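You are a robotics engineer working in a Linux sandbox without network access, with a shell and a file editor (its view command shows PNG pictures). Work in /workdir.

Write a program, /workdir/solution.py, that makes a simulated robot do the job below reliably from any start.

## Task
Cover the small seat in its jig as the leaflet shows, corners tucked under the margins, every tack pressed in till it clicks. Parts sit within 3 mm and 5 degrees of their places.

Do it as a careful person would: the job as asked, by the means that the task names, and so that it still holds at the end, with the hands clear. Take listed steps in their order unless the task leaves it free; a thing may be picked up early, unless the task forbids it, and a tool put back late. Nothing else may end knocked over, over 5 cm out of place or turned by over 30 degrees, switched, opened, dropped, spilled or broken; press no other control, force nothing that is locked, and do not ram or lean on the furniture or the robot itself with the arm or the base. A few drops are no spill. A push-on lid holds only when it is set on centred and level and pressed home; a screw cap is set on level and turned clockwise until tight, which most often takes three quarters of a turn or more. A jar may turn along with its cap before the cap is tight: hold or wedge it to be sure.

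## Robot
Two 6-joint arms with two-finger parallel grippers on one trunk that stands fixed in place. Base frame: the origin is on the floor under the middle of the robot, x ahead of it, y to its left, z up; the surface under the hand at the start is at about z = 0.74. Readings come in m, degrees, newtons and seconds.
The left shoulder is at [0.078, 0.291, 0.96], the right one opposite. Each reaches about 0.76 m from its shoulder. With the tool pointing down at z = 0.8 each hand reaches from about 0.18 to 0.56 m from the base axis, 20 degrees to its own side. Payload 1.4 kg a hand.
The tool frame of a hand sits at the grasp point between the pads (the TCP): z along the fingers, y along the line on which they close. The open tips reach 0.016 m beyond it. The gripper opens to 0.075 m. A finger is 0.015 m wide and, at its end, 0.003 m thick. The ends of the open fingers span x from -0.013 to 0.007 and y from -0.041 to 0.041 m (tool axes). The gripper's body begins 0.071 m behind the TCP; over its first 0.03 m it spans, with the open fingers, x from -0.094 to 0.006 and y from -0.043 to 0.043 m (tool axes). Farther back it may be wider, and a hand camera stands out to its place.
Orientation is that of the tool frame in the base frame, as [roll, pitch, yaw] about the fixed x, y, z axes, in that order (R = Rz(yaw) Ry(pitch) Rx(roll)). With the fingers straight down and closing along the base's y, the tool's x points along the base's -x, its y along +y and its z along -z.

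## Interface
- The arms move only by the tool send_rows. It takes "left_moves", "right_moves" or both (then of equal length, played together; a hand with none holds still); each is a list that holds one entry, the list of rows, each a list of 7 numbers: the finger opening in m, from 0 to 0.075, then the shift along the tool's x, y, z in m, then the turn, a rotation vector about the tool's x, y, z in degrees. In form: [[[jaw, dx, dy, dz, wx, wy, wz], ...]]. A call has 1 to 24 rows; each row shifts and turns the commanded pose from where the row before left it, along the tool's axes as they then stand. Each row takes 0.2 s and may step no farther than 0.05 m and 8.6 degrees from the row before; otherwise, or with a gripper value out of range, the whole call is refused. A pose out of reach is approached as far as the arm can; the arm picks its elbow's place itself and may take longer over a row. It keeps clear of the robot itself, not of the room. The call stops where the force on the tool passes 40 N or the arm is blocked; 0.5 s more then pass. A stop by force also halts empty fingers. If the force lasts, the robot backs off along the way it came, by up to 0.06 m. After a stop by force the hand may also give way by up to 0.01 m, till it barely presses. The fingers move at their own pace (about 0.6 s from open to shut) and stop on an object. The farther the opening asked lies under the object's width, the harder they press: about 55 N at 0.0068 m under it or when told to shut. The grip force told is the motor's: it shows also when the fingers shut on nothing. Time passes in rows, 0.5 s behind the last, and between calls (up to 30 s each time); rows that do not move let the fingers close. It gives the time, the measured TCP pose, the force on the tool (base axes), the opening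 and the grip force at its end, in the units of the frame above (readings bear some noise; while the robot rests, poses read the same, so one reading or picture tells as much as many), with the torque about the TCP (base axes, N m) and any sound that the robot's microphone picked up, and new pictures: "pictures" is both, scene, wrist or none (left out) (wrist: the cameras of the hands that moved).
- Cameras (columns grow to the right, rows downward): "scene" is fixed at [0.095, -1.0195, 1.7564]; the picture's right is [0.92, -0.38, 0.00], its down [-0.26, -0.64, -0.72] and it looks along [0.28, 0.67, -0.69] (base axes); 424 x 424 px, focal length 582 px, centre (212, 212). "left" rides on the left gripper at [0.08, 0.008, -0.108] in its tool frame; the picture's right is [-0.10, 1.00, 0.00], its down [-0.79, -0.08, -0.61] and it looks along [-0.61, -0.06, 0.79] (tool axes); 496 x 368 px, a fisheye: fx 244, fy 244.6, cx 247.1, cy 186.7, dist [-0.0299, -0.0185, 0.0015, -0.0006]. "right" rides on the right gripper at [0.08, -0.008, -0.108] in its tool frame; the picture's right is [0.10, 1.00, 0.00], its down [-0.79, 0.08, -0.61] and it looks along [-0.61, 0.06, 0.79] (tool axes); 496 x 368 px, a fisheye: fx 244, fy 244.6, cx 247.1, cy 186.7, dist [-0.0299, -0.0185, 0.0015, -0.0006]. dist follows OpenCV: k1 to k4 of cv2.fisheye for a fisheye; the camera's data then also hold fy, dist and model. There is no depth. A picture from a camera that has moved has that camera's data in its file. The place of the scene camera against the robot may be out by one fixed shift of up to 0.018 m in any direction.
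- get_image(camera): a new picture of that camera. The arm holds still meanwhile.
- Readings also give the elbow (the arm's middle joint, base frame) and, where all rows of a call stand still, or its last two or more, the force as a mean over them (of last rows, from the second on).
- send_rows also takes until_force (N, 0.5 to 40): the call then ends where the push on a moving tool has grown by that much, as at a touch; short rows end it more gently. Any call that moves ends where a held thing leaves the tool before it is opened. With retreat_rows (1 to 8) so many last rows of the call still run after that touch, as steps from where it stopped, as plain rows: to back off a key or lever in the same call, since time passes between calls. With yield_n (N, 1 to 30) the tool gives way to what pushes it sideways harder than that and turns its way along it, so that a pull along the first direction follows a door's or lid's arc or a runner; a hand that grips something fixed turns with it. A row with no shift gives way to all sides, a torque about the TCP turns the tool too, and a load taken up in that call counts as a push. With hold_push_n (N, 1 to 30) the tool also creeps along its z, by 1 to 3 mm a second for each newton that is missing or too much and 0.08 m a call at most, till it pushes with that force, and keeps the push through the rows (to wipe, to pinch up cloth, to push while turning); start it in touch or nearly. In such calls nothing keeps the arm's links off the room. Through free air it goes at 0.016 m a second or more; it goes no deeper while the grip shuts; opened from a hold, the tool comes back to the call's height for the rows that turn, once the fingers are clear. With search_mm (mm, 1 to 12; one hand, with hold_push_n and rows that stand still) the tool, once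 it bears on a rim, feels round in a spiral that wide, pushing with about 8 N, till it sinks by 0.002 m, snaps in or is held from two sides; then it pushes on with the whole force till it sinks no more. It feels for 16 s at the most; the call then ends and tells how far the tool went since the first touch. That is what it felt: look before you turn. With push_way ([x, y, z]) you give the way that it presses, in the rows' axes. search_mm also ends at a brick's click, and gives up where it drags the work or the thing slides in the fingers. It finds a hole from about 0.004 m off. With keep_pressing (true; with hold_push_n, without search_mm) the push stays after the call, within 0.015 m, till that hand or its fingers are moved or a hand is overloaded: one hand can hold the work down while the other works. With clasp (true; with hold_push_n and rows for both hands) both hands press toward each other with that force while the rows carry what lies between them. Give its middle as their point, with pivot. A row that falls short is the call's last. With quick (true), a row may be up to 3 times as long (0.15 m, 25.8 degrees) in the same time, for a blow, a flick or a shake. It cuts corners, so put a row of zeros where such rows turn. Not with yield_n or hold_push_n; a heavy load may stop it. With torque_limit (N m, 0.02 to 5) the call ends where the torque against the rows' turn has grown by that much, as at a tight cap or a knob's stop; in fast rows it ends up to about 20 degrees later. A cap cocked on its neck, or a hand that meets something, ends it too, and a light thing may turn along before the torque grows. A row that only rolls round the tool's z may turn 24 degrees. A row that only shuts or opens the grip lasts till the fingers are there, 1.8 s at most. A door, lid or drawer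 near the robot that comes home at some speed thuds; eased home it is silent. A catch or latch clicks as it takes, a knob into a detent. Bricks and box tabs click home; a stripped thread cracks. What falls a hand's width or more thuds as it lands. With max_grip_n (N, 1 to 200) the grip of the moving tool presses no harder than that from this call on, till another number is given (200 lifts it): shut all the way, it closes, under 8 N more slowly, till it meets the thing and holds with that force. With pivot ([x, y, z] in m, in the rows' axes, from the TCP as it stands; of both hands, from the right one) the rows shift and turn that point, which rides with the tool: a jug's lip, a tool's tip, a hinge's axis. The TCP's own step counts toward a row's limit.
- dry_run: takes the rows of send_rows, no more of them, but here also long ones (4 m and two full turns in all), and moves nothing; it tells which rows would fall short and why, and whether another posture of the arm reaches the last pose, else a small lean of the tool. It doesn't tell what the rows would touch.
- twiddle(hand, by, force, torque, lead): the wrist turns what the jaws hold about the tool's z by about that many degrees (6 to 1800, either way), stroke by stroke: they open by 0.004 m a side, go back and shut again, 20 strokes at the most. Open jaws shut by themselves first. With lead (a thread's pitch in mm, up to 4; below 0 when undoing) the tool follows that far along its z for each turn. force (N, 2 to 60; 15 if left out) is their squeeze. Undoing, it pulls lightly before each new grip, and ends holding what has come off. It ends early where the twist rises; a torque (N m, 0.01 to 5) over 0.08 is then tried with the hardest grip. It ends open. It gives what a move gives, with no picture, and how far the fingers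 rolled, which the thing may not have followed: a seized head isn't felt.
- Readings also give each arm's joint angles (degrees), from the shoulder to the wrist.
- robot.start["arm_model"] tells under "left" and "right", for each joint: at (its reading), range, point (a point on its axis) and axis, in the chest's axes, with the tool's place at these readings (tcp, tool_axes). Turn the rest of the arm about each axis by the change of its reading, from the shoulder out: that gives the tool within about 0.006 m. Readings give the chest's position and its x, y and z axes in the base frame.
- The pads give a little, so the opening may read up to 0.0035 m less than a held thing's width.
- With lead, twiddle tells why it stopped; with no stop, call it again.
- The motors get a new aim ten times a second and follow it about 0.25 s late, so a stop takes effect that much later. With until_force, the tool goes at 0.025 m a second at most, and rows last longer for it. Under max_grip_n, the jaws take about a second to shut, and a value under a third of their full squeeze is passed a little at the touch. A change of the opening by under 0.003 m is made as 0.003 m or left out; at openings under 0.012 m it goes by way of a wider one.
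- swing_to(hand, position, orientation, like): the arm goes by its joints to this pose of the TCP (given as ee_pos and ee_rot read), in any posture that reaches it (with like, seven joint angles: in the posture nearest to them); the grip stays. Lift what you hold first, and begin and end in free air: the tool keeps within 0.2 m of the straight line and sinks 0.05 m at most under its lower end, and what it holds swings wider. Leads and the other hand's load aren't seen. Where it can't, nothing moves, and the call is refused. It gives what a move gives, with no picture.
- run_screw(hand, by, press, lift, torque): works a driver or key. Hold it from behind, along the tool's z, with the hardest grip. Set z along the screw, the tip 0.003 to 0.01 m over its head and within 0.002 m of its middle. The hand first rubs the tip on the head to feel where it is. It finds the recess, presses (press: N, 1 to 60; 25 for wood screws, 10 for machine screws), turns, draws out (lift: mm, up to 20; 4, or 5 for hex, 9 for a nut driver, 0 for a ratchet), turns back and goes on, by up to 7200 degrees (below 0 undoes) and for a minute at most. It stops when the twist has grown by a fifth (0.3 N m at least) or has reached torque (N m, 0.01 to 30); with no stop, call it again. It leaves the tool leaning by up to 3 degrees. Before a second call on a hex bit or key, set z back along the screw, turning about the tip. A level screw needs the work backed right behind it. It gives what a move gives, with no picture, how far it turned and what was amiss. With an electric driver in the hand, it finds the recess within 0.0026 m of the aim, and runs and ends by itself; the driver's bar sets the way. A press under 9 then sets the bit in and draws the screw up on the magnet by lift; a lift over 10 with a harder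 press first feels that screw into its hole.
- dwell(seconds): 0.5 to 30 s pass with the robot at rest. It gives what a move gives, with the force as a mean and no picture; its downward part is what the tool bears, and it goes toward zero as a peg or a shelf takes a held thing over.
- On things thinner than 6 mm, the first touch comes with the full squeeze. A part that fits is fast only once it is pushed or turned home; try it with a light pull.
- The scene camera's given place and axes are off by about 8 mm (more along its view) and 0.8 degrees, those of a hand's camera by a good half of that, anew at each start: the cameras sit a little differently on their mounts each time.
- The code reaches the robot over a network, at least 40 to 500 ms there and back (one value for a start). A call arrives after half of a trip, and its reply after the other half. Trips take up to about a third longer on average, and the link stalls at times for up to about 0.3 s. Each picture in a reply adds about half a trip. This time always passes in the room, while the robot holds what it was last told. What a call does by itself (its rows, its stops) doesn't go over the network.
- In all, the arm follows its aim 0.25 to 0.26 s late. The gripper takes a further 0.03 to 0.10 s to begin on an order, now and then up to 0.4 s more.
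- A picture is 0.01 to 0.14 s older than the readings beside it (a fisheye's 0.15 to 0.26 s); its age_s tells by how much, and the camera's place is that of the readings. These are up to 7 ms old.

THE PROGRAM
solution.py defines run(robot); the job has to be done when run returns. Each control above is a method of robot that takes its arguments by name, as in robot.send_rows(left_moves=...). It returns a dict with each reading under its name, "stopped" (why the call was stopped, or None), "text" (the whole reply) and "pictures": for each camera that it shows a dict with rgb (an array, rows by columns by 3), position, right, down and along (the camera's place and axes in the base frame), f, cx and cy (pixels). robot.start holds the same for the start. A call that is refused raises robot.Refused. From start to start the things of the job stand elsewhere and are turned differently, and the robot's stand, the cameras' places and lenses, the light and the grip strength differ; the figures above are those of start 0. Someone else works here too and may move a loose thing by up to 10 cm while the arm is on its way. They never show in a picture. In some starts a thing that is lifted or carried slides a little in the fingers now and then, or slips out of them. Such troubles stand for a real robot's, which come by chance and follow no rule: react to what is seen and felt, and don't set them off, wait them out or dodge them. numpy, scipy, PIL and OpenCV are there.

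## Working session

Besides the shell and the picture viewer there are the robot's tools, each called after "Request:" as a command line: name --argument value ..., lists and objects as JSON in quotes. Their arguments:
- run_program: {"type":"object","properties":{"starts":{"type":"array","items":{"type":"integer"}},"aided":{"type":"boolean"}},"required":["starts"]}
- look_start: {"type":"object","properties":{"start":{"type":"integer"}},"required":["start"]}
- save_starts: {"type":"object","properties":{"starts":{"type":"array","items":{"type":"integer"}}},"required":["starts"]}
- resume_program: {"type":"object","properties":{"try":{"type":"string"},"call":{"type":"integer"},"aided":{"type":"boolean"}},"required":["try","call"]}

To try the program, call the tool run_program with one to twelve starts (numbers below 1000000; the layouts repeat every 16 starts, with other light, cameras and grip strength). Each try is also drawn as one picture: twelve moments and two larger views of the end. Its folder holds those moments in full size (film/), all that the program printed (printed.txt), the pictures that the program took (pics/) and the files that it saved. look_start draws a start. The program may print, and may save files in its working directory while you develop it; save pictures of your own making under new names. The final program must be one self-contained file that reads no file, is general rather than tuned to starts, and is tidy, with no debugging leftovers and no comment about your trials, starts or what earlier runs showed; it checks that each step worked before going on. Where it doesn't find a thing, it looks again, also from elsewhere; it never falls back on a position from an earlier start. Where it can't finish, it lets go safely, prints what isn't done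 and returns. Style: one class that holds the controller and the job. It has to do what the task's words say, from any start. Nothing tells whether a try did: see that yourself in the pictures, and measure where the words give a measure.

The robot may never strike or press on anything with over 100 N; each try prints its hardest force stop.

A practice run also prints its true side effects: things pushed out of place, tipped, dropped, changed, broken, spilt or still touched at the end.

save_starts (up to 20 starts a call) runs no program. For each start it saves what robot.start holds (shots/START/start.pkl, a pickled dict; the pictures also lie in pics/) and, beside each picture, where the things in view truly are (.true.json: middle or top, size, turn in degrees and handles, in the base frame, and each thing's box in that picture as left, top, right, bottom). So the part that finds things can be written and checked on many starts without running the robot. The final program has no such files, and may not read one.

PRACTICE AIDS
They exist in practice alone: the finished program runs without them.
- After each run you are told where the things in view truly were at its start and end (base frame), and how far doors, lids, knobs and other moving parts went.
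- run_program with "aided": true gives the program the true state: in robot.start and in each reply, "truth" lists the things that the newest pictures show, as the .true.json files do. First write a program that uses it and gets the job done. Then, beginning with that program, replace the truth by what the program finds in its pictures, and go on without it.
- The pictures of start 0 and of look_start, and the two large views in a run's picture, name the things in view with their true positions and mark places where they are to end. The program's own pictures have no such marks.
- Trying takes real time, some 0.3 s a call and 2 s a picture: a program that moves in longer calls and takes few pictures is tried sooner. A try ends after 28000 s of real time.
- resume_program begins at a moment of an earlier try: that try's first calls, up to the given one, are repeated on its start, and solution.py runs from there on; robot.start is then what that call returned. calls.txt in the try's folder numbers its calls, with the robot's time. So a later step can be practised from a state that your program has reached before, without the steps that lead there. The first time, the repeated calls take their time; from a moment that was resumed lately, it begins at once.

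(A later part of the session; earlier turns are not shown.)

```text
truly, at the start (base frame, m): firm foam slab middle [0.535, 0.275, 0.775], turned -90.0 degrees; drilled seat ply middle [0.535, -0.335, 0.765], turned -90.0 degrees; press tack middle [0.321, 0.325, 0.76], turned 67.0 degrees; press tack middle [0.4, 0.26, 0.76], turned 19.0 degrees; press tack middle [0.383, 0.125, 0.76], turned 69.0 degrees; press tack middle [0.285, 0.231, 0.748], turned 167.0 degrees; press tack middle [0.308, 0.434, 0.748], turned -162.0 degrees; press tack middle [0.33, -0.491, 0.748], turned 58.0 degrees; press tack middle [0.33, -0.312, 0.76], turned 128.0 degrees; press tack middle [0.432, -0.194, 0.76], turned 92.0 degrees; press tack middle [0.311, -0.259, 0.76], turned 162.0 degrees; press tack middle [0.421, -0.245, 0.76], turned 111.0 degrees; front linen margin middle [0.404, -0.03, 0.812], turned to -35.1 degrees (shut -60.0, open 93.0); front right linen corner middle [0.418, -0.147, 0.811], turned to -35.1 degrees (shut -60.0, open 93.0); front left linen corner middle [0.418, 0.087, 0.811], turned to -35.1 degrees (shut -60.0, open 93.0); covering jig middle [0.48, -0.03, 0.753], turned -90.0 degrees
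truly, at the end (base frame, m): firm foam slab middle [0.509, -0.031, 0.771], turned -90.0 degrees; drilled seat ply middle [0.509, -0.031, 0.79], turned -90.0 degrees; press tack middle [0.585, -0.031, 0.798], turned 179.0 degrees; press tack middle [0.479, 0.07, 0.798], turned 177.0 degrees; press tack middle [0.539, 0.07, 0.798], turned 179.0 degrees; press tack middle [0.585, 0.029, 0.798], turned 162.0 degrees; press tack middle [0.433, 0.029, 0.798], turned 145.0 degrees; press tack middle [0.433, -0.091, 0.798], turned -158.0 degrees; press tack middle [0.479, -0.132, 0.798], turned -132.0 degrees; press tack middle [0.539, -0.132, 0.798], turned -133.0 degrees; press tack middle [0.585, -0.091, 0.798], turned -131.0 degrees; press tack middle [0.433, -0.031, 0.798], turned -46.0 degrees; yellow air stapler magazine slide middle [0.365, 0.868, 0.762], slid to 0.0 (shut 0.0, open 0.11)
truly, parts that move: front linen margin turns from -60 (shut) to 93 (open) degrees: -35.1 at the start, -35.5 to 92.1 on the way, 91.2 at the end; front right linen corner turns from -60 (shut) to 93 (open) degrees: -35.1 at the start, -35.5 to 91 on the way, 90.7 at the end; front left linen corner turns from -60 (shut) to 93 (open) degrees: -35.1 at the start, -35.3 to 90.7 on the way, 90.6 at the end; left linen margin turns from -60 (shut) to 93 (open) degrees: -35.1 at the start, -50 to 91.2 on the way, 91.2 at the end; back left linen corner turns from -60 (shut) to 93 (open) degrees: -35.1 at the start, -35.5 to 90.7 on the way, 90.7 at the end; yellow air stapler magazine slide slides from 0 (shut) to 110 (open) mm: 0 at the start, 0 to 0 on the way, 0 at the end; right linen margin turns from -60 (shut) to 93 (open) degrees: -35.1 at the start, -35.6 to 91.5 on the way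, 91.2 at the end; back right linen corner turns from -60 (shut) to 93 (open) degrees: -35.1 at the start, -35.5 to 92.2 on the way, 90.7 at the end
it isn't clear how a tack lies; going on
The seat is covered, and all ten tacks have clicked.

start 417: the program ran to its end; ended at 2009 s after 834 calls; force stops 1, the hardest at 40 N; side effects: none; picture: runs/070_start417/film.png
truly, at the start (base frame, m): firm foam slab middle [0.585, 0.275, 0.775], turned -90.0 degrees; drilled seat ply middle [0.585, -0.335, 0.765], turned -90.0 degrees; press tack middle [0.398, 0.15, 0.76], turned 53.0 degrees; press tack middle [0.336, 0.083, 0.748], turned -107.0 degrees; press tack middle [0.372, 0.002, 0.76], turned 58.0 degrees; press tack middle [0.365, 0.331, 0.76], turned 5.0 degrees; press tack middle [0.419, 0.411, 0.76], turned -2.0 degrees; press tack middle [0.423, -0.077, 0.76], turned -34.0 degrees; press tack middle [0.341, -0.42, 0.748], turned 100.0 degrees; press tack middle [0.376, -0.367, 0.76], turned 12.0 degrees; press tack middle [0.427, -0.175, 0.76], turned -54.0 degrees; press tack middle [0.452, -0.334, 0.76], turned -99.0 degrees; front left linen corner middle [0.468, 0.087, 0.811], turned to -35.1 degrees (shut -60.0, open 93.0); left linen margin middle [0.56, 0.101, 0.812], turned to -35.1 degrees (shut -60.0, open 93.0); front linen margin middle [0.454, -0.03, 0.812], turned to -35.1 degrees (shut -60.0, open 93.0); front right linen corner middle [0.468, -0.147, 0.811], turned to -35.1 degrees (shut -60.0, open 93.0)
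truly, at the end (base frame, m): firm foam slab middle [0.559, -0.03, 0.771], turned -90.0 degrees; drilled seat ply middle [0.559, -0.03, 0.79], turned -90.0 degrees; press tack middle [0.528, 0.071, 0.798], turned 146.0 degrees; press tack middle [0.588, 0.071, 0.798], turned -177.0 degrees; press tack middle [0.59, -0.131, 0.798], turned -154.0 degrees; press tack middle [0.483, 0.029, 0.798], turned 136.0 degrees; press tack middle [0.483, -0.031, 0.798], turned -48.0 degrees; press tack middle [0.635, -0.09, 0.798], turned -169.0 degrees; press tack middle [0.635, 0.03, 0.798], turned -159.0 degrees; press tack middle [0.483, -0.091, 0.798], turned -155.0 degrees; press tack middle [0.53, -0.131, 0.798], turned -151.0 degrees; press tack middle [0.635, -0.03, 0.798], turned -163.0 degrees; yellow air stapler magazine slide middle [0.415, 0.868, 0.762], slid to 0.0 (shut 0.0, open 0.11)
truly, parts that move: front left linen corner turns from -60 (shut) to 93 (open) degrees: -35.1 at the start, -37.7 to 91 on the way, 90.7 at the end; left linen margin turns from -60 (shut) to 93 (open) degrees: -35.1 at the start, -44.1 to 91.5 on the way, 91 at the end; front linen margin turns from -60 (shut) to 93 (open) degrees: -35.1 at the start, -51.8 to 92 on the way, 91 at the end; front right linen corner turns from -60 (shut) to 93 (open) degrees: -35.1 at the start, -42.1 to 90.9 on the way, 90.6 at the end; right linen margin turns from -60 (shut) to 93 (open) degrees: -35.1 at the start, -36.4 to 91.5 on the way, 91 at the end; yellow air stapler magazine slide slides from 0 (shut) to 110 (open) mm: 0 at the start, 0 to 0 on the way, 0 at the end; back right linen corner turns from -60 (shut) to 93 (open) degrees: -35.1 at the start, -38.7 to 91 on the way, 90.7 at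 the end; back left linen corner turns from -60 (shut) to 93 (open) degrees: -35.1 at the start, -60 to 91 on the way, 90.7 at the end
a tack doesn't come to lie right; going on
The seat is covered, and all ten tacks have clicked.

start 400: the program ran to its end; ended at 5600 s after 2101 calls; force stops 8, the hardest at 40 N; side effects: none; picture: runs/070_start400/film.png
truly, at the start (base frame, m): firm foam slab middle [0.535, 0.225, 0.775], turned -90.0 degrees; drilled seat ply middle [0.535, -0.385, 0.765], turned -90.0 degrees; press tack middle [0.369, 0.065, 0.76], turned 102.0 degrees; press tack middle [0.4, 0.233, 0.76], turned 176.0 degrees; press tack middle [0.331, 0.334, 0.76], turned -90.0 degrees; press tack middle [0.453, 0.385, 0.748], turned 67.0 degrees; press tack middle [0.41, 0.267, 0.76], turned 49.0 degrees; press tack middle [0.34, -0.099, 0.76], turned -162.0 degrees; press tack middle [0.287, -0.024, 0.751], turned 170.0 degrees; press tack middle [0.334, -0.478, 0.76], turned 177.0 degrees; press tack middle [0.323, -0.291, 0.76], turned -22.0 degrees; press tack middle [0.315, -0.232, 0.76], turned -87.0 degrees; front linen margin middle [0.403, -0.08, 0.812], turned to -35.1 degrees (shut -60.0, open 93.0); front left linen corner middle [0.418, 0.037, 0.811], turned to -35.1 degrees (shut -60.0, open 93.0); front right linen corner middle [0.418, -0.197, 0.811], turned to -35.1 degrees (shut -60.0, open 93.0); left linen margin middle [0.51, 0.051, 0.812], turned to -35.1 degrees (shut -60.0, open 93.0)
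truly, at the end (base frame, m): firm foam slab middle [0.509, -0.079, 0.771], turned -89.0 degrees; drilled seat ply middle [0.511, -0.08, 0.79], turned -89.0 degrees; press tack middle [0.355, -0.016, 0.76], turned 134.0 degrees; press tack middle [0.435, -0.081, 0.798], turned 106.0 degrees; press tack middle [0.356, -0.076, 0.76], turned 119.0 degrees; press tack middle [0.54, 0.021, 0.798], turned 126.0 degrees; press tack middle [0.542, -0.181, 0.798], turned -100.0 degrees; press tack middle [0.435, -0.141, 0.798], turned -112.0 degrees; press tack middle [0.482, -0.182, 0.798], turned 171.0 degrees; press tack middle [0.591, -0.139, 0.803], turned 165.0 degrees; yellow air stapler magazine slide middle [0.365, 0.818, 0.762], slid to 0.0 (shut 0.0, open 0.11); front right linen corner middle [0.438, -0.178, 0.796], turned to 90.7 degrees (shut -60.0, open 93.0)
truly, parts that move: front linen margin turns from -60 (shut) to 93 (open) degrees: -35.1 at the start, -35.9 to 92.5 on the way, 91.2 at the end; front left linen corner turns from -60 (shut) to 93 (open) degrees: -35.1 at the start, -35.7 to 92 on the way, 90.7 at the end; front right linen corner turns from -60 (shut) to 93 (open) degrees: -35.1 at the start, -35.6 to 92.2 on the way, 90.7 at the end; left linen margin turns from -60 (shut) to 93 (open) degrees: -35.1 at the start, -35.7 to 92.7 on the way, 91.2 at the end; back left linen corner turns from -60 (shut) to 93 (open) degrees: -35.1 at the start, -35.6 to 92.2 on the way, 90.7 at the end; yellow air stapler magazine slide slides from 0 (shut) to 110 (open) mm: 0 at the start, 0 to 0 on the way, 0 at the end; yellow air stapler trigger turns from 0 (shut) to 14 (open) degrees: -0 at the start, -0 to -0 on the way, -0 at the end; right linen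 margin turns from -60 (shut) to 93 (open) degrees: -35.1 at the start, -35.5 to 91.6 on the way, 91.2 at the end
a tack doesn't click; going on
a tack doesn't click; going on
a tack doesn't click; going on
a tack doesn't go into its eyelet; going on
a tack doesn't go into its eyelet; going on
the left arm fell short of its place
a tack isn't where it was; going on
the left hand doesn't get to its place; going on
the left hand doesn't get to its place; going on
the left hand doesn't get to its place; going on
the left hand doesn't get to its place; going on
the left hand doesn't get to its place; going on
the left hand doesn't get to its place; going on
the left hand doesn't get to its place; going on
the left hand doesn't get to its place; going on
the left hand doesn't get to its place; going on
a tack isn't where it was; going on
the left hand doesn't get to its place; going on
the left hand doesn't get to its place; going on
the left hand doesn't get to its place; going on
the left hand doesn't get to its place; going on
a tack doesn't go into its eyelet; going on
a tack doesn't go into its eyelet; going on
a tack doesn't go into its eyelet; going on
a tack doesn't go into its eyelet; going on
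a tack doesn't go into its eyelet; going on
a tack doesn't go into its eyelet; going on
a tack doesn't go into its eyelet; going on
a tack doesn't go into its eyelet; going on
a tack doesn't go into its eyelet; going on
a tack doesn't go into its eyelet; going on
a tack doesn't go into its eyelet; going on
a tack doesn't go into its eyelet; going on
Not done: only 7 of the 10 tacks have clicked.

start 402: the program ran to its end; ended at 1526 s after 639 calls; force stops 2, the hardest at 40 N; side effects: none; picture: runs/070_start402/film.png
truly, at the start (base frame, m): firm foam slab middle [0.535, 0.275, 0.775], turned -90.0 degrees; drilled seat ply middle [0.535, -0.335, 0.765], turned -90.0 degrees; press tack middle [0.29, 0.115, 0.75], turned -173.0 degrees; press tack middle [0.354, 0.441, 0.748], turned 166.0 degrees; press tack middle [0.312, 0.213, 0.76], turned -88.0 degrees; press tack middle [0.284, 0.028, 0.748], turned -50.0 degrees; press tack middle [0.365, 0.23, 0.766], turned -10.0 degrees; press tack middle [0.351, -0.142, 0.76], turned -3.0 degrees; press tack middle [0.343, -0.504, 0.748], turned 4.0 degrees; press tack middle [0.331, -0.398, 0.76], turned 135.0 degrees; press tack middle [0.332, -0.245, 0.76], turned -3.0 degrees; press tack middle [0.357, -0.206, 0.76], turned -167.0 degrees; front left linen corner middle [0.418, 0.087, 0.811], turned to -35.1 degrees (shut -60.0, open 93.0); left linen margin middle [0.51, 0.101, 0.812], turned to -35.1 degrees (shut -60.0, open 93.0); front linen margin middle [0.404, -0.03, 0.812], turned to -35.1 degrees (shut -60.0, open 93.0); front right linen corner middle [0.418, -0.147, 0.811], turned to -35.1 degrees (shut -60.0, open 93.0)
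truly, at the end (base frame, m): firm foam slab middle [0.509, -0.03, 0.771], turned -90.0 degrees; drilled seat ply middle [0.509, -0.031, 0.79], turned -90.0 degrees; press tack middle [0.584, 0.029, 0.798], turned 159.0 degrees; press tack middle [0.432, 0.029, 0.798], turned 171.0 degrees; press tack middle [0.478, 0.07, 0.798], turned 125.0 degrees; press tack middle [0.538, 0.07, 0.798], turned -175.0 degrees; press tack middle [0.539, -0.132, 0.798], turned 137.0 degrees; press tack middle [0.433, -0.031, 0.798], turned -99.0 degrees; press tack middle [0.433, -0.091, 0.798], turned -120.0 degrees; press tack middle [0.479, -0.132, 0.798], turned -128.0 degrees; press tack middle [0.585, -0.091, 0.798], turned -165.0 degrees; yellow air stapler magazine slide middle [0.364, 0.868, 0.762], slid to 0.0 (shut 0.0, open 0.11)
truly, parts that move: front left linen corner turns from -60 (shut) to 93 (open) degrees: -35.1 at the start, -35.4 to 90.9 on the way, 90.7 at the end; left linen margin turns from -60 (shut) to 93 (open) degrees: -35.1 at the start, -35.4 to 91.4 on the way, 91.2 at the end; front linen margin turns from -60 (shut) to 93 (open) degrees: -35.1 at the start, -43.3 to 92.2 on the way, 91.2 at the end; front right linen corner turns from -60 (shut) to 93 (open) degrees: -35.1 at the start, -36.4 to 91.4 on the way, 90.7 at the end; right linen margin turns from -60 (shut) to 93 (open) degrees: -35.1 at the start, -49.2 to 91.5 on the way, 91.2 at the end; yellow air stapler magazine slide slides from 0 (shut) to 110 (open) mm: 0 at the start, 0 to 0 on the way, 0 at the end; back right linen corner turns from -60 (shut) to 93 (open) degrees: -35.1 at the start, -35.9 to 91 on the way, 90.7 at the end; back left linen corner turns from -60 (shut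) to 93 (open) degrees: -35.1 at the start, -36.3 to 90.9 on the way, 90.7 at the end
a tack isn't where it was; going on
The seat is covered, and all ten tacks have clicked.

start 404: the program ran to its end; ended at 660 s after 250 calls; force stops 0; side effects: none; picture: runs/070_start404/film.png
truly, at the start (base frame, m): firm foam slab middle [0.535, 0.125, 0.775], turned -90.0 degrees; drilled seat ply middle [0.535, -0.485, 0.765], turned -90.0 degrees; press tack middle [0.32, -0.176, 0.76], turned -106.0 degrees; press tack middle [0.399, 0.132, 0.76], turned -9.0 degrees; press tack middle [0.289, 0.084, 0.75], turned -172.0 degrees; press tack middle [0.408, 0.06, 0.76], turned 91.0 degrees; press tack middle [0.325, 0.142, 0.76], turned 0.0 degrees; press tack middle [0.306, -0.581, 0.76], turned -5.0 degrees; press tack middle [0.398, -0.58, 0.76], turned 86.0 degrees; press tack middle [0.288, -0.302, 0.748], turned -103.0 degrees; press tack middle [0.285, -0.495, 0.751], turned 137.0 degrees; press tack middle [0.369, -0.322, 0.76], turned -56.0 degrees; front left linen corner middle [0.418, -0.063, 0.811], turned to -35.1 degrees (shut -60.0, open 93.0); front right linen corner middle [0.418, -0.297, 0.811], turned to -35.1 degrees (shut -60.0, open 93.0); left linen margin middle [0.51, -0.049, 0.812], turned to -35.1 degrees (shut -60.0, open 93.0); right linen margin middle [0.51, -0.311, 0.812], turned to -35.1 degrees (shut -60.0, open 93.0)
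truly, at the end (base frame, m): firm foam slab middle [0.586, 0.099, 0.775], turned -88.0 degrees; drilled seat ply middle [0.535, -0.485, 0.765], turned -90.0 degrees; press tack middle [0.324, -0.177, 0.76], turned -19.0 degrees; press tack middle [0.399, 0.135, 0.76], turned 78.0 degrees; press tack middle [0.289, 0.086, 0.749], turned 142.0 degrees; press tack middle [0.412, 0.06, 0.76], turned 4.0 degrees; press tack middle [0.325, 0.146, 0.76], turned 87.0 degrees; press tack middle [0.306, -0.577, 0.76], turned 82.0 degrees; press tack middle [0.401, -0.58, 0.76], turned 0.0 degrees; press tack middle [0.288, -0.302, 0.748], turned -103.0 degrees; press tack middle [0.285, -0.495, 0.751], turned 137.0 degrees; press tack middle [0.372, -0.32, 0.76], turned 31.0 degrees; front right linen corner middle [0.418, -0.297, 0.811], turned to -35.4 degrees (shut -60.0, open 93.0); right linen margin middle [0.51, -0.312, 0.812], turned to -35.4 degrees (shut -60.0, open 93.0); front linen margin middle [0.403, -0.18, 0.812], turned to -35.4 degrees (shut -60.0, open 93.0)
truly, parts that move: front left linen corner turns from -60 (shut) to 93 (open) degrees: -35.1 at the start, -35.4 to -35.1 on the way, -35.4 at the end; front right linen corner turns from -60 (shut) to 93 (open) degrees: -35.1 at the start, -35.4 to -35.1 on the way, -35.4 at the end; left linen margin turns from -60 (shut) to 93 (open) degrees: -35.1 at the start, -35.3 to -35.1 on the way, -35.3 at the end; right linen margin turns from -60 (shut) to 93 (open) degrees: -35.1 at the start, -35.4 to -35.1 on the way, -35.4 at the end; yellow air stapler magazine slide slides from 0 (shut) to 110 (open) mm: 0 at the start, 0 to 0 on the way, 0 at the end; yellow air stapler trigger turns from 0 (shut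) to 14 (open) degrees: -0 at the start, -0 to -0 on the way, -0 at the end; front linen margin turns from -60 (shut) to 93 (open) degrees: -35.1 at the start, -35.4 to -35.1 on the way, -35.4 at the end; back right linen corner turns from -60 (shut) to 93 (open) degrees: -35.1 at the start, -35.4 to -35.1 on the way, -35.4 at the end
the foam has left the fingers; looking again
the fingers don't go into the foam's holes; looking again
the foam has left the fingers; looking again
the foam has left the fingers; looking again
the right hand doesn't get to its place; looking again
the right hand doesn't get to its place; looking again
the right hand doesn't get to its place; looking again
the right hand doesn't get to its place; looking again
the right hand doesn't get to its place; looking again
the foam has left the fingers; looking again
the foam has left the fingers; looking again
the foam has left the fingers; looking again
the foam has left the fingers; looking again
the foam has left the fingers; looking again
Not done: the foam doesn't sit in the middle of the seat.

start 405: the program ran to its end; ended at 1752 s after 698 calls; force stops 1, the hardest at 40 N; side effects: none; picture: runs/070_start405/film.png
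truly, at the start (base frame, m): firm foam slab middle [0.535, 0.275, 0.775], turned -90.0 degrees; drilled seat ply middle [0.535, -0.335, 0.765], turned -90.0 degrees; press tack middle [0.431, 0.426, 0.748], turned -75.0 degrees; press tack middle [0.284, 0.385, 0.748], turned 46.0 degrees; press tack middle [0.304, 0.02, 0.76], turned 24.0 degrees; press tack middle [0.314, 0.298, 0.76], turned -14.0 degrees; press tack middle [0.29, -0.194, 0.751], turned 136.0 degrees; press tack middle [0.367, 0.003, 0.76], turned 84.0 degrees; press tack middle [0.339, -0.36, 0.76], turned 37.0 degrees; press tack middle [0.303, -0.097, 0.76], turned 62.0 degrees; press tack middle [0.409, -0.379, 0.76], turned 180.0 degrees; front left linen corner middle [0.418, 0.087, 0.811], turned to -35.1 degrees (shut -60.0, open 93.0); front right linen corner middle [0.418, -0.147, 0.811], turned to -35.1 degrees (shut -60.0, open 93.0); right linen margin middle [0.51, -0.161, 0.812], turned to -35.1 degrees (shut -60.0, open 93.0); left linen margin middle [0.51, 0.101, 0.812], turned to -35.1 degrees (shut -60.0, open 93.0); front linen margin middle [0.404, -0.03, 0.812], turned to -35.1 degrees (shut -60.0, open 93.0)
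truly, at the end (base frame, m): firm foam slab middle [0.511, -0.029, 0.771], turned -90.0 degrees; drilled seat ply middle [0.509, -0.03, 0.79], turned -90.0 degrees; press tack middle [0.433, 0.03, 0.798], turned 153.0 degrees; press tack middle [0.585, -0.029, 0.798], turned 141.0 degrees; press tack middle [0.585, 0.031, 0.798], turned -172.0 degrees; press tack middle [0.479, 0.071, 0.798], turned 126.0 degrees; press tack middle [0.586, -0.089, 0.798], turned -170.0 degrees; press tack middle [0.48, -0.131, 0.798], turned -155.0 degrees; press tack middle [0.539, 0.071, 0.798], turned 167.0 degrees; press tack middle [0.434, -0.09, 0.798], turned -119.0 degrees; press tack middle [0.54, -0.131, 0.798], turned -115.0 degrees; press tack middle [0.433, -0.03, 0.798], turned -117.0 degrees
truly, parts that move: front left linen corner turns from -60 (shut) to 93 (open) degrees: -35.1 at the start, -35.6 to 90.8 on the way, 90.7 at the end; front right linen corner turns from -60 (shut) to 93 (open) degrees: -35.1 at the start, -35.4 to 90.8 on the way, 90.7 at the end; right linen margin turns from -60 (shut) to 93 (open) degrees: -35.1 at the start, -35.9 to 91.3 on the way, 91.2 at the end; left linen margin turns from -60 (shut) to 93 (open) degrees: -35.1 at the start, -38.4 to 91.4 on the way, 90.2 at the end; front linen margin turns from -60 (shut) to 93 (open) degrees: -35.1 at the start, -36 to 91.9 on the way, 91.1 at the end; back right linen corner turns from -60 (shut) to 93 (open) degrees: -35.1 at the start, -35.3 to 92.5 on the way, 90.7 at the end; yellow air stapler magazine slide slides from 0 (shut) to 110 (open) mm: 0 at the start, 0 to 0 on the way, 0 at the end; back left linen corner turns from -60 (shut) to 93 (open) degrees: -35.1 at the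 start, -35.5 to 91.4 on the way, 90.7 at the end
The seat is covered, and all ten tacks have clicked.

start 406: the program ran to its end; ended at 1450 s after 603 calls; force stops 2, the hardest at 40 N; side effects: none; picture: runs/070_start406/film.png
truly, at the start (base frame, m): firm foam slab middle [0.485, 0.275, 0.775], turned -90.0 degrees; drilled seat ply middle [0.485, -0.335, 0.765], turned -90.0 degrees; press tack middle [0.261, 0.162, 0.76], turned -80.0 degrees; press tack middle [0.334, 0.433, 0.748], turned -92.0 degrees; press tack middle [0.271, 0.241, 0.76], turned 25.0 degrees; press tack middle [0.265, 0.02, 0.76], turned -135.0 degrees; press tack middle [0.235, 0.308, 0.748], turned 16.0 degrees; press tack middle [0.257, -0.163, 0.76], turned -101.0 degrees; press tack middle [0.261, -0.425, 0.76], turned -63.0 degrees; press tack middle [0.27, -0.236, 0.76], turned -65.0 degrees; press tack middle [0.27, -0.202, 0.76], turned -64.0 degrees; press tack middle [0.36, -0.403, 0.76], turned 6.0 degrees; front left linen corner middle [0.368, 0.087, 0.811], turned to -35.1 degrees (shut -60.0, open 93.0); left linen margin middle [0.46, 0.101, 0.812], turned to -35.1 degrees (shut -60.0, open 93.0); front right linen corner middle [0.368, -0.147, 0.811], turned to -35.1 degrees (shut -60.0, open 93.0); right linen margin middle [0.46, -0.161, 0.812], turned to -35.1 degrees (shut -60.0, open 93.0)
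truly, at the end (base frame, m): firm foam slab middle [0.46, -0.03, 0.771], turned -89.0 degrees; drilled seat ply middle [0.46, -0.031, 0.79], turned -90.0 degrees; press tack middle [0.535, 0.029, 0.798], turned 125.0 degrees; press tack middle [0.383, 0.029, 0.798], turned 132.0 degrees; press tack middle [0.429, 0.07, 0.798], turned 175.0 degrees; press tack middle [0.489, 0.07, 0.798], turned 126.0 degrees; press tack middle [0.536, -0.031, 0.798], turned 161.0 degrees; press tack middle [0.49, -0.132, 0.798], turned 175.0 degrees; press tack middle [0.384, -0.031, 0.798], turned -164.0 degrees; press tack middle [0.43, -0.132, 0.798], turned 75.0 degrees; press tack middle [0.536, -0.091, 0.798], turned -167.0 degrees; press tack middle [0.384, -0.091, 0.798], turned -121.0 degrees
truly, parts that move: front left linen corner turns from -60 (shut) to 93 (open) degrees: -35.1 at the start, -35.4 to 90.9 on the way, 90.7 at the end; left linen margin turns from -60 (shut) to 93 (open) degrees: -35.1 at the start, -35.7 to 91.4 on the way, 91 at the end; front right linen corner turns from -60 (shut) to 93 (open) degrees: -35.1 at the start, -35.3 to 90.8 on the way, 90.7 at the end; right linen margin turns from -60 (shut) to 93 (open) degrees: -35.1 at the start, -35.5 to 91.3 on the way, 91.2 at the end; back right linen corner turns from -60 (shut) to 93 (open) degrees: -35.1 at the start, -35.3 to 91.4 on the way, 90.7 at the end; front linen margin turns from -60 (shut) to 93 (open) degrees: -35.1 at the start, -35.3 to 91.4 on the way, 91.2 at the end; yellow air stapler magazine slide slides from 0 (shut) to 110 (open) mm: 0 at the start, 0 to 0 on the way, 0 at the end; back left linen corner turns from -60 (shut) to 93 (open) degrees: -35.1 at the start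, -35.6 to 91.4 on the way, 90.7 at the end
The seat is covered, and all ten tacks have clicked.

start 407: the program ran to its end; ended at 247 s after 128 calls; force stops 0; side effects: none; picture: runs/070_start407/film.png
truly, at the start (base frame, m): firm foam slab middle [0.485, 0.225, 0.775], turned -90.0 degrees; drilled seat ply middle [0.485, -0.385, 0.765], turned -90.0 degrees; press tack middle [0.356, 0.146, 0.76], turned -36.0 degrees; press tack middle [0.265, 0.057, 0.76], turned 25.0 degrees; press tack middle [0.266, 0.225, 0.76], turned 48.0 degrees; press tack middle [0.273, 0.17, 0.76], turned 120.0 degrees; press tack middle [0.34, 0.339, 0.76], turned 131.0 degrees; press tack middle [0.344, -0.267, 0.76], turned 158.0 degrees; press tack middle [0.242, -0.425, 0.748], turned 121.0 degrees; press tack middle [0.306, -0.059, 0.76], turned -79.0 degrees; press tack middle [0.271, -0.177, 0.76], turned -7.0 degrees; press tack middle [0.343, -0.358, 0.76], turned -152.0 degrees; front right linen corner middle [0.368, -0.197, 0.811], turned to -35.1 degrees (shut -60.0, open 93.0); front left linen corner middle [0.368, 0.037, 0.811], turned to -35.1 degrees (shut -60.0, open 93.0); left linen margin middle [0.46, 0.051, 0.812], turned to -35.1 degrees (shut -60.0, open 93.0); right linen margin middle [0.46, -0.211, 0.812], turned to -35.1 degrees (shut -60.0, open 93.0)
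truly, at the end (base frame, m): firm foam slab middle [0.485, 0.225, 0.775], turned -90.0 degrees; drilled seat ply middle [0.485, -0.385, 0.765], turned -90.0 degrees; press tack middle [0.356, 0.146, 0.76], turned -36.0 degrees; press tack middle [0.265, 0.057, 0.76], turned 25.0 degrees; press tack middle [0.266, 0.225, 0.76], turned 48.0 degrees; press tack middle [0.273, 0.17, 0.76], turned 120.0 degrees; press tack middle [0.34, 0.339, 0.76], turned 131.0 degrees; press tack middle [0.344, -0.267, 0.76], turned 158.0 degrees; press tack middle [0.242, -0.425, 0.748], turned 121.0 degrees; press tack middle [0.306, -0.059, 0.76], turned -79.0 degrees; press tack middle [0.271, -0.177, 0.76], turned -7.0 degrees; press tack middle [0.343, -0.358, 0.76], turned -152.0 degrees; loose thread middle [0.517, 0.624, 0.741]; front right linen corner middle [0.368, -0.197, 0.811], turned to -35.1 degrees (shut -60.0, open 93.0); right linen margin middle [0.46, -0.211, 0.812], turned to -35.1 degrees (shut -60.0, open 93.0)
truly, parts that move: front right linen corner turns from -60 (shut) to 93 (open) degrees: -35.1 at the start, -35.1 to -35.1 on the way, -35.1 at the end; front left linen corner turns from -60 (shut) to 93 (open) degrees: -35.1 at the start, -35.1 to -35.1 on the way, -35.1 at the end; left linen margin turns from -60 (shut) to 93 (open) degrees: -35.1 at the start, -35.1 to -35.1 on the way, -35.1 at the end; right linen margin turns from -60 (shut) to 93 (open) degrees: -35.1 at the start, -35.1 to -35.1 on the way, -35.1 at the end; front linen margin turns from -60 (shut) to 93 (open) degrees: -35.1 at the start, -35.1 to -35.1 on the way, -35.1 at the end; back right linen corner turns from -60 (shut) to 93 (open) degrees: -35.1 at the start,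 -35.1 to -35.1 on the way, -35.1 at the end; yellow air stapler magazine slide slides from 0 (shut) to 110 (open) mm: 0 at the start, 0 to 0 on the way, 0 at the end; yellow air stapler trigger turns from 0 (shut) to 14 (open) degrees: -0 at the start, -0 to -0 on the way, -0 at the end
the foam isn't where it was; looking again
the foam isn't where it was; looking again
the foam isn't where it was; looking again
the foam isn't where it was; looking again
the foam isn't where it was; looking again
the foam isn't where it was; looking again
the foam isn't where it was; looking again
the foam isn't where it was; looking again
the foam isn't where it was; looking again
the foam isn't where it was; looking again
the foam isn't where it was; looking again
the foam isn't where it was; looking again
the foam isn't where it was; looking again
the foam isn't where it was; looking again
Not done: the foam doesn't sit in the middle of the seat.

start 414: the program ran to its end; ended at 1526 s after 637 calls; force stops 2, the hardest at 40 N; side effects: none; picture: runs/070_start414/film.png
truly, at the start (base frame, m): firm foam slab middle [0.485, 0.325, 0.775], turned -90.0 degrees; drilled seat ply middle [0.485, -0.285, 0.765], turned -90.0 degrees; press tack middle [0.235, 0.408, 0.748], turned -126.0 degrees; press tack middle [0.301, 0.188, 0.76], turned 25.0 degrees; press tack middle [0.258, 0.161, 0.76], turned -115.0 degrees; press tack middle [0.272, 0.244, 0.76], turned 56.0 degrees; press tack middle [0.294, 0.362, 0.76], turned 170.0 degrees; press tack middle [0.232, -0.104, 0.748], turned 86.0 degrees; press tack middle [0.233, -0.006, 0.748], turned -110.0 degrees; press tack middle [0.282, -0.12, 0.76], turned -53.0 degrees; press tack middle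 [0.27, -0.271, 0.76], turned 78.0 degrees; press tack middle [0.349, -0.168, 0.76], turned 81.0 degrees; front linen margin middle [0.354, 0.02, 0.812], turned to -35.1 degrees (shut -60.0, open 93.0); front right linen corner middle [0.368, -0.097, 0.811], turned to -35.1 degrees (shut -60.0, open 93.0); front left linen corner middle [0.368, 0.137, 0.811], turned to -35.1 degrees (shut -60.0, open 93.0); right linen margin middle [0.46, -0.111, 0.812], turned to -35.1 degrees (shut -60.0, open 93.0)
truly, at the end (base frame, m): firm foam slab middle [0.46, 0.021, 0.771], turned -90.0 degrees; drilled seat ply middle [0.46, 0.02, 0.79], turned -90.0 degrees; press tack middle [0.384, 0.02, 0.798], turned 167.0 degrees; press tack middle [0.535, 0.08, 0.798], turned 164.0 degrees; press tack middle [0.489, 0.121, 0.798], turned 148.0 degrees; press tack middle [0.429, 0.121, 0.798], turned 162.0 degrees; press tack middle [0.383, 0.08, 0.798], turned 119.0 degrees; press tack middle [0.536, -0.04, 0.798], turned -159.0 degrees; press tack middle [0.49, -0.081, 0.798], turned -178.0 degrees; press tack middle [0.43, -0.081, 0.798], turned -147.0 degrees; press tack middle [0.384, -0.04, 0.798], turned -137.0 degrees; press tack middle [0.536, 0.02, 0.798], turned -136.0 degrees
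truly, parts that move: front linen margin turns from -60 (shut) to 93 (open) degrees: -35.1 at the start, -37.7 to 91.4 on the way, 91 at the end; front right linen corner turns from -60 (shut) to 93 (open) degrees: -35.1 at the start, -35.5 to 90.9 on the way, 90.7 at the end; front left linen corner turns from -60 (shut) to 93 (open) degrees: -35.1 at the start, -35.5 to 90.8 on the way, 90.7 at the end; right linen margin turns from -60 (shut) to 93 (open) degrees: -35.1 at the start, -35.3 to 92.2 on the way, 91 at the end; left linen margin turns from -60 (shut) to 93 (open) degrees: -35.1 at the start, -35.9 to 91.6 on the way, 91.1 at the end; back left linen corner turns from -60 (shut) to 93 (open) degrees: -35.1 at the start, -35.5 to 92.3 on the way, 90.7 at the end; back right linen corner turns from -60 (shut) to 93 (open) degrees: -35.1 at the start, -35.2 to 91.9 on the way, 90.7 at the end; back linen margin turns from -60 (shut) to 93 (open) degrees: -35.1 at the start, -35.9 to 92.2 on the way, 91 at the end
The seat is covered, and all ten tacks have clicked.
```

```bash
cd /workdir && cat devx.py && cat dev_full.py dev_slab.py && cat o.sh && ls runs/070_start407 runs/070_start407/pics | head -40
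```

```text
import sys, pickle, os, traceback
sys.path.insert(0,os.environ.get('CORE','/workdir'))
from core import *
np.set_printoptions(precision=4,suppress=True,linewidth=200)
class Rec:
    "records calls"
    def __init__(s,robot):
        s.r=robot; s.start=robot.start; s.Refused=robot.Refused; s.log=[('start',{},robot.start)]; s.n=0; s.truth=robot.start.get('truth')
    def __getattr__(s,name):
        def f(**k):
            r=getattr(s.r,name)(**k); s.n+=1
            s.log.append((name,k,{**r,'text':r['text'][-300:] if r.get('stopped') or r.get('heard') else '','pictures':{c:{**p,'rgb':None} for c,p in (r.get('pictures') or {}).items()}}))
            if 'truth' in r: s.truth=r['truth']
            if r.get('heard') or r.get('stopped'): say(f'   !{s.n}',r.get('heard'),str(r.get('stopped'))[:100],[l for l in r['text'].split('\n') if l.startswith('stops so')])
            return r
        return f
OUT=None
def say(*a):
    global OUT
    if OUT is None: OUT=open('out.txt','w')
    print(*a,file=OUT,flush=True)
class X(SeatCoverer):
    def tru(s,name):
        return [t for t in s.robot.truth if name in t['name']]
    def loc(s,c): return np.array(c)-s.J()
    def rep(s,arm,tag=''):
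        p,R=s.tool(arm); r=s.reply
        extra=[l for l in r['text'].split('\n') if not l.startswith(('left','right','chest','time_s'))]
        say(f'#{s.robot.n}',arm.side[0],tag,'t',round(r['time_s']),'p',np.round(p*1000).astype(int),'w',arm.width,)
    def note(s,arm,tag,*a):
        if tag=='held' and a[0] is not None: a=(np.round(a[0][0]*1000,1),np.degrees(rotvec(a[0][1])).round(1))
        if tag in QUIET: return
        if a and isinstance(a[0],Bag):
            p,R=s.tool(arm) if hasattr(a[0],'width') else (0,np.eye(3))
            h=p+R@a[0].head; ax=R@a[0].axis; s.rep(arm,tag+' '+' '.join(str(x) for x in a[1:])+s.near(h+0.007*ax,ax)); return
        s.rep(arm,tag+' '+' '.join(str(x) for x in a))
        if tag in ('found',): s.slabs()
    def near(s,p,ax=None):
        if s.robot.truth and s.tru('tack'):
            t=min(s.tru('tack'),key=lambda t:np.linalg.norm(s.loc(t['centre'])-p)); return f" | mid {np.round(p*1000).astype(int)} {round(np.degrees(np.arccos(np.clip(-ax[2],-1,1))))} err {np.round((p-s.loc(t['centre']))*1000,1)} {t['tilt']} |"
        return f" | mid {np.round(p*1000).astype(int)} |"
    def flaps(s): say('   flaps',{t['name'].replace(' linen',''):t['now'] for t in s.tru('linen') if 'now' in t})
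    def save(s,name):
        d={k:v for k,v in vars(s).items() if k!='robot'}
        pickle.dump((d,s.robot.n),open(name+'.pkl','wb')); say('CHECKPOINT',name,s.robot.n)
    @classmethod
    def load(cls,robot,path):
        s=cls.__new__(cls); d,n=pickle.load(open(path,'rb')); vars(s).update(d); s.robot=robot; robot.n=n
        s.refresh(); return s
    def refresh(s):
        f=SeatCoverer.__new__(SeatCoverer); f.robot=Bag(start=pickle.load(open('/workdir/shots/0/start.pkl','rb'))); SeatCoverer.__init__(f,f.robot)
        for k,v in vars(f).items():
            if not hasattr(s,k): setattr(s,k,v)
        for a,b in zip(s.corners+s.margins,f.corners+f.margins): a.holes=b.holes
        for n in ('foam','ply'):
            for k,v in vars(getattr(f,n)).items():
                if k not in ('part','covered'): setattr(getattr(s,n),k,v)
        s.boxes={k:(v if isinstance(v,list) else [v]) for k,v in s.boxes.items() if k not in ('seat','fixtures')}; s.boxes={'fixtures':FIXTURES,**s.boxes}; s.fixtures=FIXTURES
        for n in ('foam','ply'):
            if s.ply.covered: s.boxes.pop(n,None)
        for fl in s.corners+s.margins:
            if not hasattr(fl,'tries'): fl.tries=0
        for n,a in f.arms.items():
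            for k,v in vars(a).items():
                if not hasattr(s.arms[n],k): setattr(s.arms[n],k,v)
    def snap(s,side): return s.robot.get_image(camera=side)
    def learn(s,v,m):
        arm=s.arms[v.side]; p0=s.tool(arm)[0]; n=SeatCoverer.learn(s,v,m)
        if VERB[0]: say('   look',v.side,len(m),n,'jump',np.round((s.tool(arm)[0]-p0)*1000,1))
        return n
    def slabs(s):
        if s.robot.truth: say('      truth',[(t['name'][:9],np.round((np.array(t['centre'])-s.J())*1000).tolist(),t['yaw'],t['tilt']) for t in s.tru('foam')+s.tru('ply')],{t['name'].replace(' linen',''):t['now'] for t in s.tru('linen') if abs(t.get('now',-35)+35)>1})
    def J(s):
        c=np.array([[x,y,0.752] for x in (0.46,0.51,0.56) for y in (0.02,-0.03,-0.08,-0.13,-0.18)])
        return c[np.linalg.norm(c-s.origin,axis=1).argmin()]
VERB=[1]; QUIET={'held','entry','down','corner','pressed','lifted','carried','over'}
def main(robot,f):
    import core,shutil; core.print=say; shutil.copy(core.__file__,'core.py')
    rec=Rec(robot)
    try: f(rec)
    except Exception: say(traceback.format_exc()); print('EXC')
    finally: pickle.dump(rec.log,open('log.pkl','wb'))
def cam_at(s,arm,cam,R):
    return np.array(cam)-R@arm.camera_pos,R

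def draw_tacks(s,views,found,name,K=3):
    ims=[]
    for v,ts in zip(views,found):
        for t in ts:
            c=project(v,t.head); x,y=int(c[0]),int(c[1]); r=30
            im=cv2.getRectSubPix(v.rgb,(2*r+1,2*r+1),(x,y)); im=cv2.resize((255*(im/255).clip(0,1)**0.7).astype(np.uint8),None,fx=K,fy=K,interpolation=cv2.INTER_CUBIC)
            e1=unit(np.cross(t.axis,[0.3,0.2,1])); e2=np.cross(t.axis,e1); A=np.linspace(0,2*np.pi,24)[:,None]
            f=lambda P:((project(v,P)-[x-r,y-r]+0.5)*K-0.5).round().astype(np.int32)
            for k in (-1,1):
                for u in f(t.head+k*HEAD_HALF*t.axis+HEAD_RADIUS*(np.cos(A)*e1+np.sin(A)*e2)): cv2.circle(im,tuple(map(int,u)),0,(255,0,0))
            cv2.polylines(im,[f(t.head+np.outer([HEAD_HALF,PIN_END],t.axis))],False,(255,0,0))
            cv2.putText(im,'%.2f %d %d %d'%(t.score,*(t.head*1000).round()),(0,10),0,0.4,(255,255,0)); ims.append(im)
    while len(ims)%10: ims.append(0*ims[0])
    cv2.imwrite(name,np.vstack([np.hstack(ims[i:i+10]) for i in range(0,len(ims),10)])[...,::-1])

class Replay:
    "plays the replies of a logged run back"
    class Refused(Exception): pass
    def __init__(s,run):
        s.log=pickle.load(open(f'/workdir/runs/{run}/log.pkl','rb')); s.start=s.log[0][2]; s.i=0; s.n=0; s.truth=s.start.get('truth')
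        import glob
        P=[p for _,_,r in s.log[1:] for p in (r.get('pictures') or {}).values()]
        F=sorted(glob.glob(f'/workdir/runs/{run}/pics/*.png'),key=lambda f:int(os.path.basename(f).split('_')[0]))
        for p,f in zip(P[::-1],F[::-1]): p['file']=f
    def __getattr__(s,name):
        if name.startswith('__'): raise AttributeError(name)
        def f(**k):
            s.i+=1; s.n+=1
            if s.i>=len(s.log): raise StopIteration
            r=s.log[s.i][2]; s.truth=r.get('truth',s.truth)
            return {**r,'pictures':{c:{**p,'rgb':cv2.imread(p['file'])[...,::-1].copy()} for c,p in (r.get('pictures') or {}).items()}}
        return f
def show_marks(s,v,marks=None):
    im=(255*(v.rgb/255).clip(0,1)**0.8).astype(np.uint8).copy()
    for m in (v.marks if marks is None else marks): cv2.circle(im,tuple(int(round(u)) for u in m[2]),5,(255,0,0),1)
    return im
def tile(ims,cols,name='/workdir/v/a.png'):
    ims=list(ims)
    while len(ims)%cols: ims.append(0*ims[0])
    cv2.imwrite(name,np.vstack([np.hstack(ims[i:i+cols]) for i in range(0,len(ims),cols)])[...,::-1])

class P(X):
    "plays only the pictures of a logged run back"
    def travel(s,*a,**k): pass
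    def send(s,*a,**k): return s.reply
    def picture(s,arm):
        r=s.robot
        while True:
            r.i+=1; r.n=r.i; name,k,rep=r.log[r.i]; s.take(rep); r.truth=rep.get('truth',r.truth)
            nxt=r.log[r.i+1] if r.i+1<len(r.log) else None
            if rep.get('pictures') and not (nxt and nxt[1].get('pictures')): break
        side=list(rep['pictures'])[0]
        p=rep['pictures'][side]
        return s.make_view(s.arms[side],{**p,'rgb':cv2.imread(p['file'])[...,::-1].copy()})
import sys; sys.path.insert(0,'/workdir')
from devx import *
import time
class Y(X):
    def prepare(s): X.prepare(s); s.slabs(); s.save('folded')
    def centre_seat(s): s.save('tacked'); X.centre_seat(s)
def job(r):
    s=Y(r); VERB[0]=0
    try: s.run()
    finally: say(s.holes,'cpu',round(time.process_time()),'t',s.reply['time_s']); s.save('end')
def run(robot): main(robot,job)
import sys; sys.path.insert(0,'/workdir')
from devx import *
def job(r):
    s=X(r); VERB[0]=0
    s.find_jig(); s.survey()
    for slab in (s.foam,s.ply): s.seat_slab(slab)
    s.save('seated')
def run(robot): main(robot,job)
#!/bin/bash
# show out.txt of a run
for d in runs/$1*; do echo "== $d"; cat $d/out.txt | grep -v '^  File\|^    [a-z~^]\|^Trace\|^ *[~^]*$' | sed 's/drilled s/ply/; s/firm foam/foam/; s/\.0,/,/g; s/\.0\]/]/g; s/  */ /g' | cut -c1-${2:-200} | sed -n "${3:-1,400}p"; done
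runs/070_start407:
calls.txt
film
film.png
pics
printed.txt
solution.py

runs/070_start407/pics:
000_left.json
000_left.png
000_right.json
000_right.png
000_scene.json
000_scene.png
004_right.json
004_right.png
008_left.json
008_left.png
012_right.json
012_right.png
014_right.json
014_right.png
017_right.json
017_right.png
020_right.json
020_right.png
022_right.json
022_right.png
025_right.json
025_right.png
028_right.json
028_right.png
030_right.json
030_right.png
033_right.json
033_right.png
037_left.json
037_left.png
040_left.json
```

```bash
cd /workdir && cat t96.py; echo ------; cat t98.py; echo -----; cat t99.py; echo ----; head -c 1500 runs/070_start407/calls.txt
```

```text
from devq import *
run=sys.argv[1]
s=Q(run); V={v.name:v for v in s.views()}
pickle.dump((V,{k:v for k,v in vars(s).items() if k!='robot'}),open(f'q{run.split("start")[1]}.pkl','wb'))
print(s.origin,len(V),list(V)[-8:])
------
from devq import *
V,d=pickle.load(open(f'/workdir/q{sys.argv[1]}.pkl','rb')); s=Q.__new__(Q); vars(s).update(d)
a,b=int(sys.argv[2]),int(sys.argv[3]); ims=[]
for n,v in V.items():
    if not a<=int(n.split('_')[0])<=b: continue
    T=s.see_tacks(v); im=show_marks(s,v,[])
    for t in T: cv2.circle(im,tuple(int(u) for u in project(v,t.head)),14,(0,255,255),1)
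    im=cv2.resize(im,None,fx=0.75,fy=0.75,interpolation=cv2.INTER_AREA); cv2.putText(im,n,(2,14),0,0.5,(255,255,0)); ims.append(im)
    print(n,'tool',(v.tool_pos*1000).round(),[((t.head*1000).round().tolist(),float(round(t.score,2)),t.axis.round(1).tolist()) for t in T])
tile(ims,4)
-----
from devq import *
V,d=pickle.load(open(f'/workdir/q{sys.argv[1]}.pkl','rb')); s=Q.__new__(Q); vars(s).update(d)
a,b=int(sys.argv[2]),int(sys.argv[3])
for n,v in V.items():
    if not a<=int(n.split('_')[0])<=b: continue
    T=[t for t in s.see_tacks(v) if t.head[2]<0.04]
    print(n[:5],(v.tool_pos*1000).round().astype(int).tolist(),' '.join('(%d,%d,%d %.1f %s)'%(*(t.head*1000),t.score,'U' if t.axis[2]>.9 else 'D' if t.axis[2]<-.9 else int(bearing(t.axis))) for t in T))
----
1 4.3 s send_rows
2 6.6 s send_rows
3 7.6 s send_rows
4 11.5 s send_rows
5 15.3 s send_rows
6 16.2 s send_rows
7 20.1 s send_rows
8 23.3 s send_rows
9 24.2 s send_rows
10 26.9 s send_rows
11 27.8 s send_rows
12 30.8 s send_rows
13 31.7 s send_rows
14 36.5 s send_rows
15 37.4 s send_rows
16 40.5 s send_rows
17 41.5 s send_rows
18 44.0 s send_rows
19 45.0 s send_rows
20 47.5 s send_rows
21 48.5 s send_rows
22 50.6 s send_rows
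23 51.6 s send_rows
24 53.7 s send_rows
25 54.7 s send_rows
26 60.1 s send_rows
27 64.6 s send_rows
28 65.6 s send_rows
29 68.2 s send_rows
30 69.2 s send_rows
31 72.3 s send_rows
32 73.3 s send_rows
33 78.0 s send_rows
34 79.0 s send_rows
35 82.1 s send_rows
36 83.1 s send_rows
37 85.8 s send_rows
38 86.7 s send_rows
39 89.7 s send_rows
40 90.6 s send_rows
41 92.5 s send_rows
42 93.5 s send_rows
43 95.5 s send_rows
44 96.4 s send_rows
45 99.9 s send_rows
46 100.8 s send_rows
47 102.2 s send_rows
48 103.8 s send_rows
49 106.3 s send_rows
50 107.3 s send_rows
51 110.3 s send_rows
52 111.2 s send_rows
53 112.5 s send_rows
54 114.1 s send_rows
55 116.7 s send_rows
56 117.6 s send_rows
57 120.8 s send_rows
58 121.8 s send_rows
59 123.1 s send_rows
60 124.7 s send_rows
61 127.2 s send_rows
62 128.2 s send_rows
63 131.4 s send_rows
64 132.3 s send_rows
65 133.7 s send_rows
66 135.2 s send_rows
67 137.8 s send_rows
68 138.7 s send_rows
69 141.9 s send_rows
70 142.9 s send_rows
71 144.2 s send_rows
72 145.8 s send_rows
73 148.3 s send_rows
74 149.3 s send_rows
75 
```

```bash
cd /workdir && cat devq.py; ls runs/070_start407/pics | grep png | tr '\n' ' '; python - <<'E'
import cv2,numpy as np,glob
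F=sorted(glob.glob('/workdir/runs/070_start407/pics/*left.png'))
ims=[cv2.resize(cv2.imread(f),None,fx=0.75,fy=0.75,interpolation=cv2.INTER_AREA) for f in F[1:17]]
for im,f in zip(ims,F[1:17]): cv2.putText(im,f[-12:-4],(2,14),0,0.5,(0,255,255))
while len(ims)%4: ims.append(0*ims[0])
cv2.imwrite('/workdir/v/a.png',np.vstack([np.hstack(ims[i:i+4]) for i in range(0,len(ims),4)]))
E
```

```text
from devx import *
import glob,json
class Q(SeatCoverer):
    "rebuilds the calibration of an unaided run from its pictures"
    def __init__(s,run):
        start=pickle.load(open(f'/workdir/shots/{run.split("start")[-1]}/start.pkl','rb'))
        s.files=[f[:-5] for f in sorted(glob.glob(f'/workdir/runs/{run}/pics/*.json'),key=lambda f:int(os.path.basename(f).split('_')[0])) if '/000_' not in f]
        num=lambda f:int(os.path.basename(f).split('_')[0])
        s.files=[f for f,g in zip(s.files,s.files[1:]+['/0_']) if num(g)!=num(f)+1]
        SeatCoverer.__init__(s,Bag(start=start)); s.k=0
    def travel(s,*a,**k): pass
    def picture(s,arm=None):
        f=s.files[s.k]; s.k+=1; s.name=os.path.basename(f); arm=s.arms[s.name.split('_')[1]]
        j=json.load(open(f+'.json')); j['rgb']=cv2.imread(f+'.png')[...,::-1].copy()
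        rot=squared(np.array([j[k] for k in ('right','down','along')]).T)@arm.camera_rot.T; pos=np.array(j['position'])-rot@arm.camera_pos
        wrist=pos-0.2*rot[:,2]-0.044*rot[:,0]-arm.points[0]; sign=np.sign(arm.axes[0,2])
        q=np.clip([sign*np.radians(bearing(wrist)),0.6,1.4,0.9,1.57,-sign*np.radians(wrap(bearing([rot[1,1],-rot[0,1]])-bearing(wrist)))],arm.low,arm.high)
        wide=Bag(**{**vars(arm),'low':arm.low-0.3,'high':arm.high+0.3})
        q=inverse(wide,pos,rot,q)
        if q is None: return None
        arm.now=Bag(q=q,lag=np.zeros(6),pos=pos,rot=rot); arm.width=0.06; s.active=arm
        return s.make_view(arm,j)
    def tip_marks(s,v): return []
    def views(s):
        s.find_jig()
        for f in s.margins: f.part=None
        while s.k<len(s.files):
            v=s.picture()
            if v is None: continue
            if s.k>30 and s.k%5==0: s.loosen()
            s.learn(v,s.find_marks(v)); v.name=s.name; yield v
000_left.png 000_right.png 000_scene.png 004_right.png 008_left.png 012_right.png 014_right.png 017_right.png 020_right.png 022_right.png 025_right.png 028_right.png 030_right.png 033_right.png 037_left.png 040_left.png 043_left.png 046_left.png 048_left.png 051_left.png 054_left.png 056_left.png 059_left.png 061_left.png 067_left.png 069_left.png 074_left.png 077_left.png 082_left.png 084_left.png 089_left.png 091_left.png 096_left.png 099_left.png 103_left.png 106_left.png 110_left.png 113_left.png 117_left.png 120_left.png 124_left.png 127_left.png 131_left.png 134_left.png 138_left.png 140_left.png 145_left.png 147_left.png 152_left.png 154_left.png 
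```

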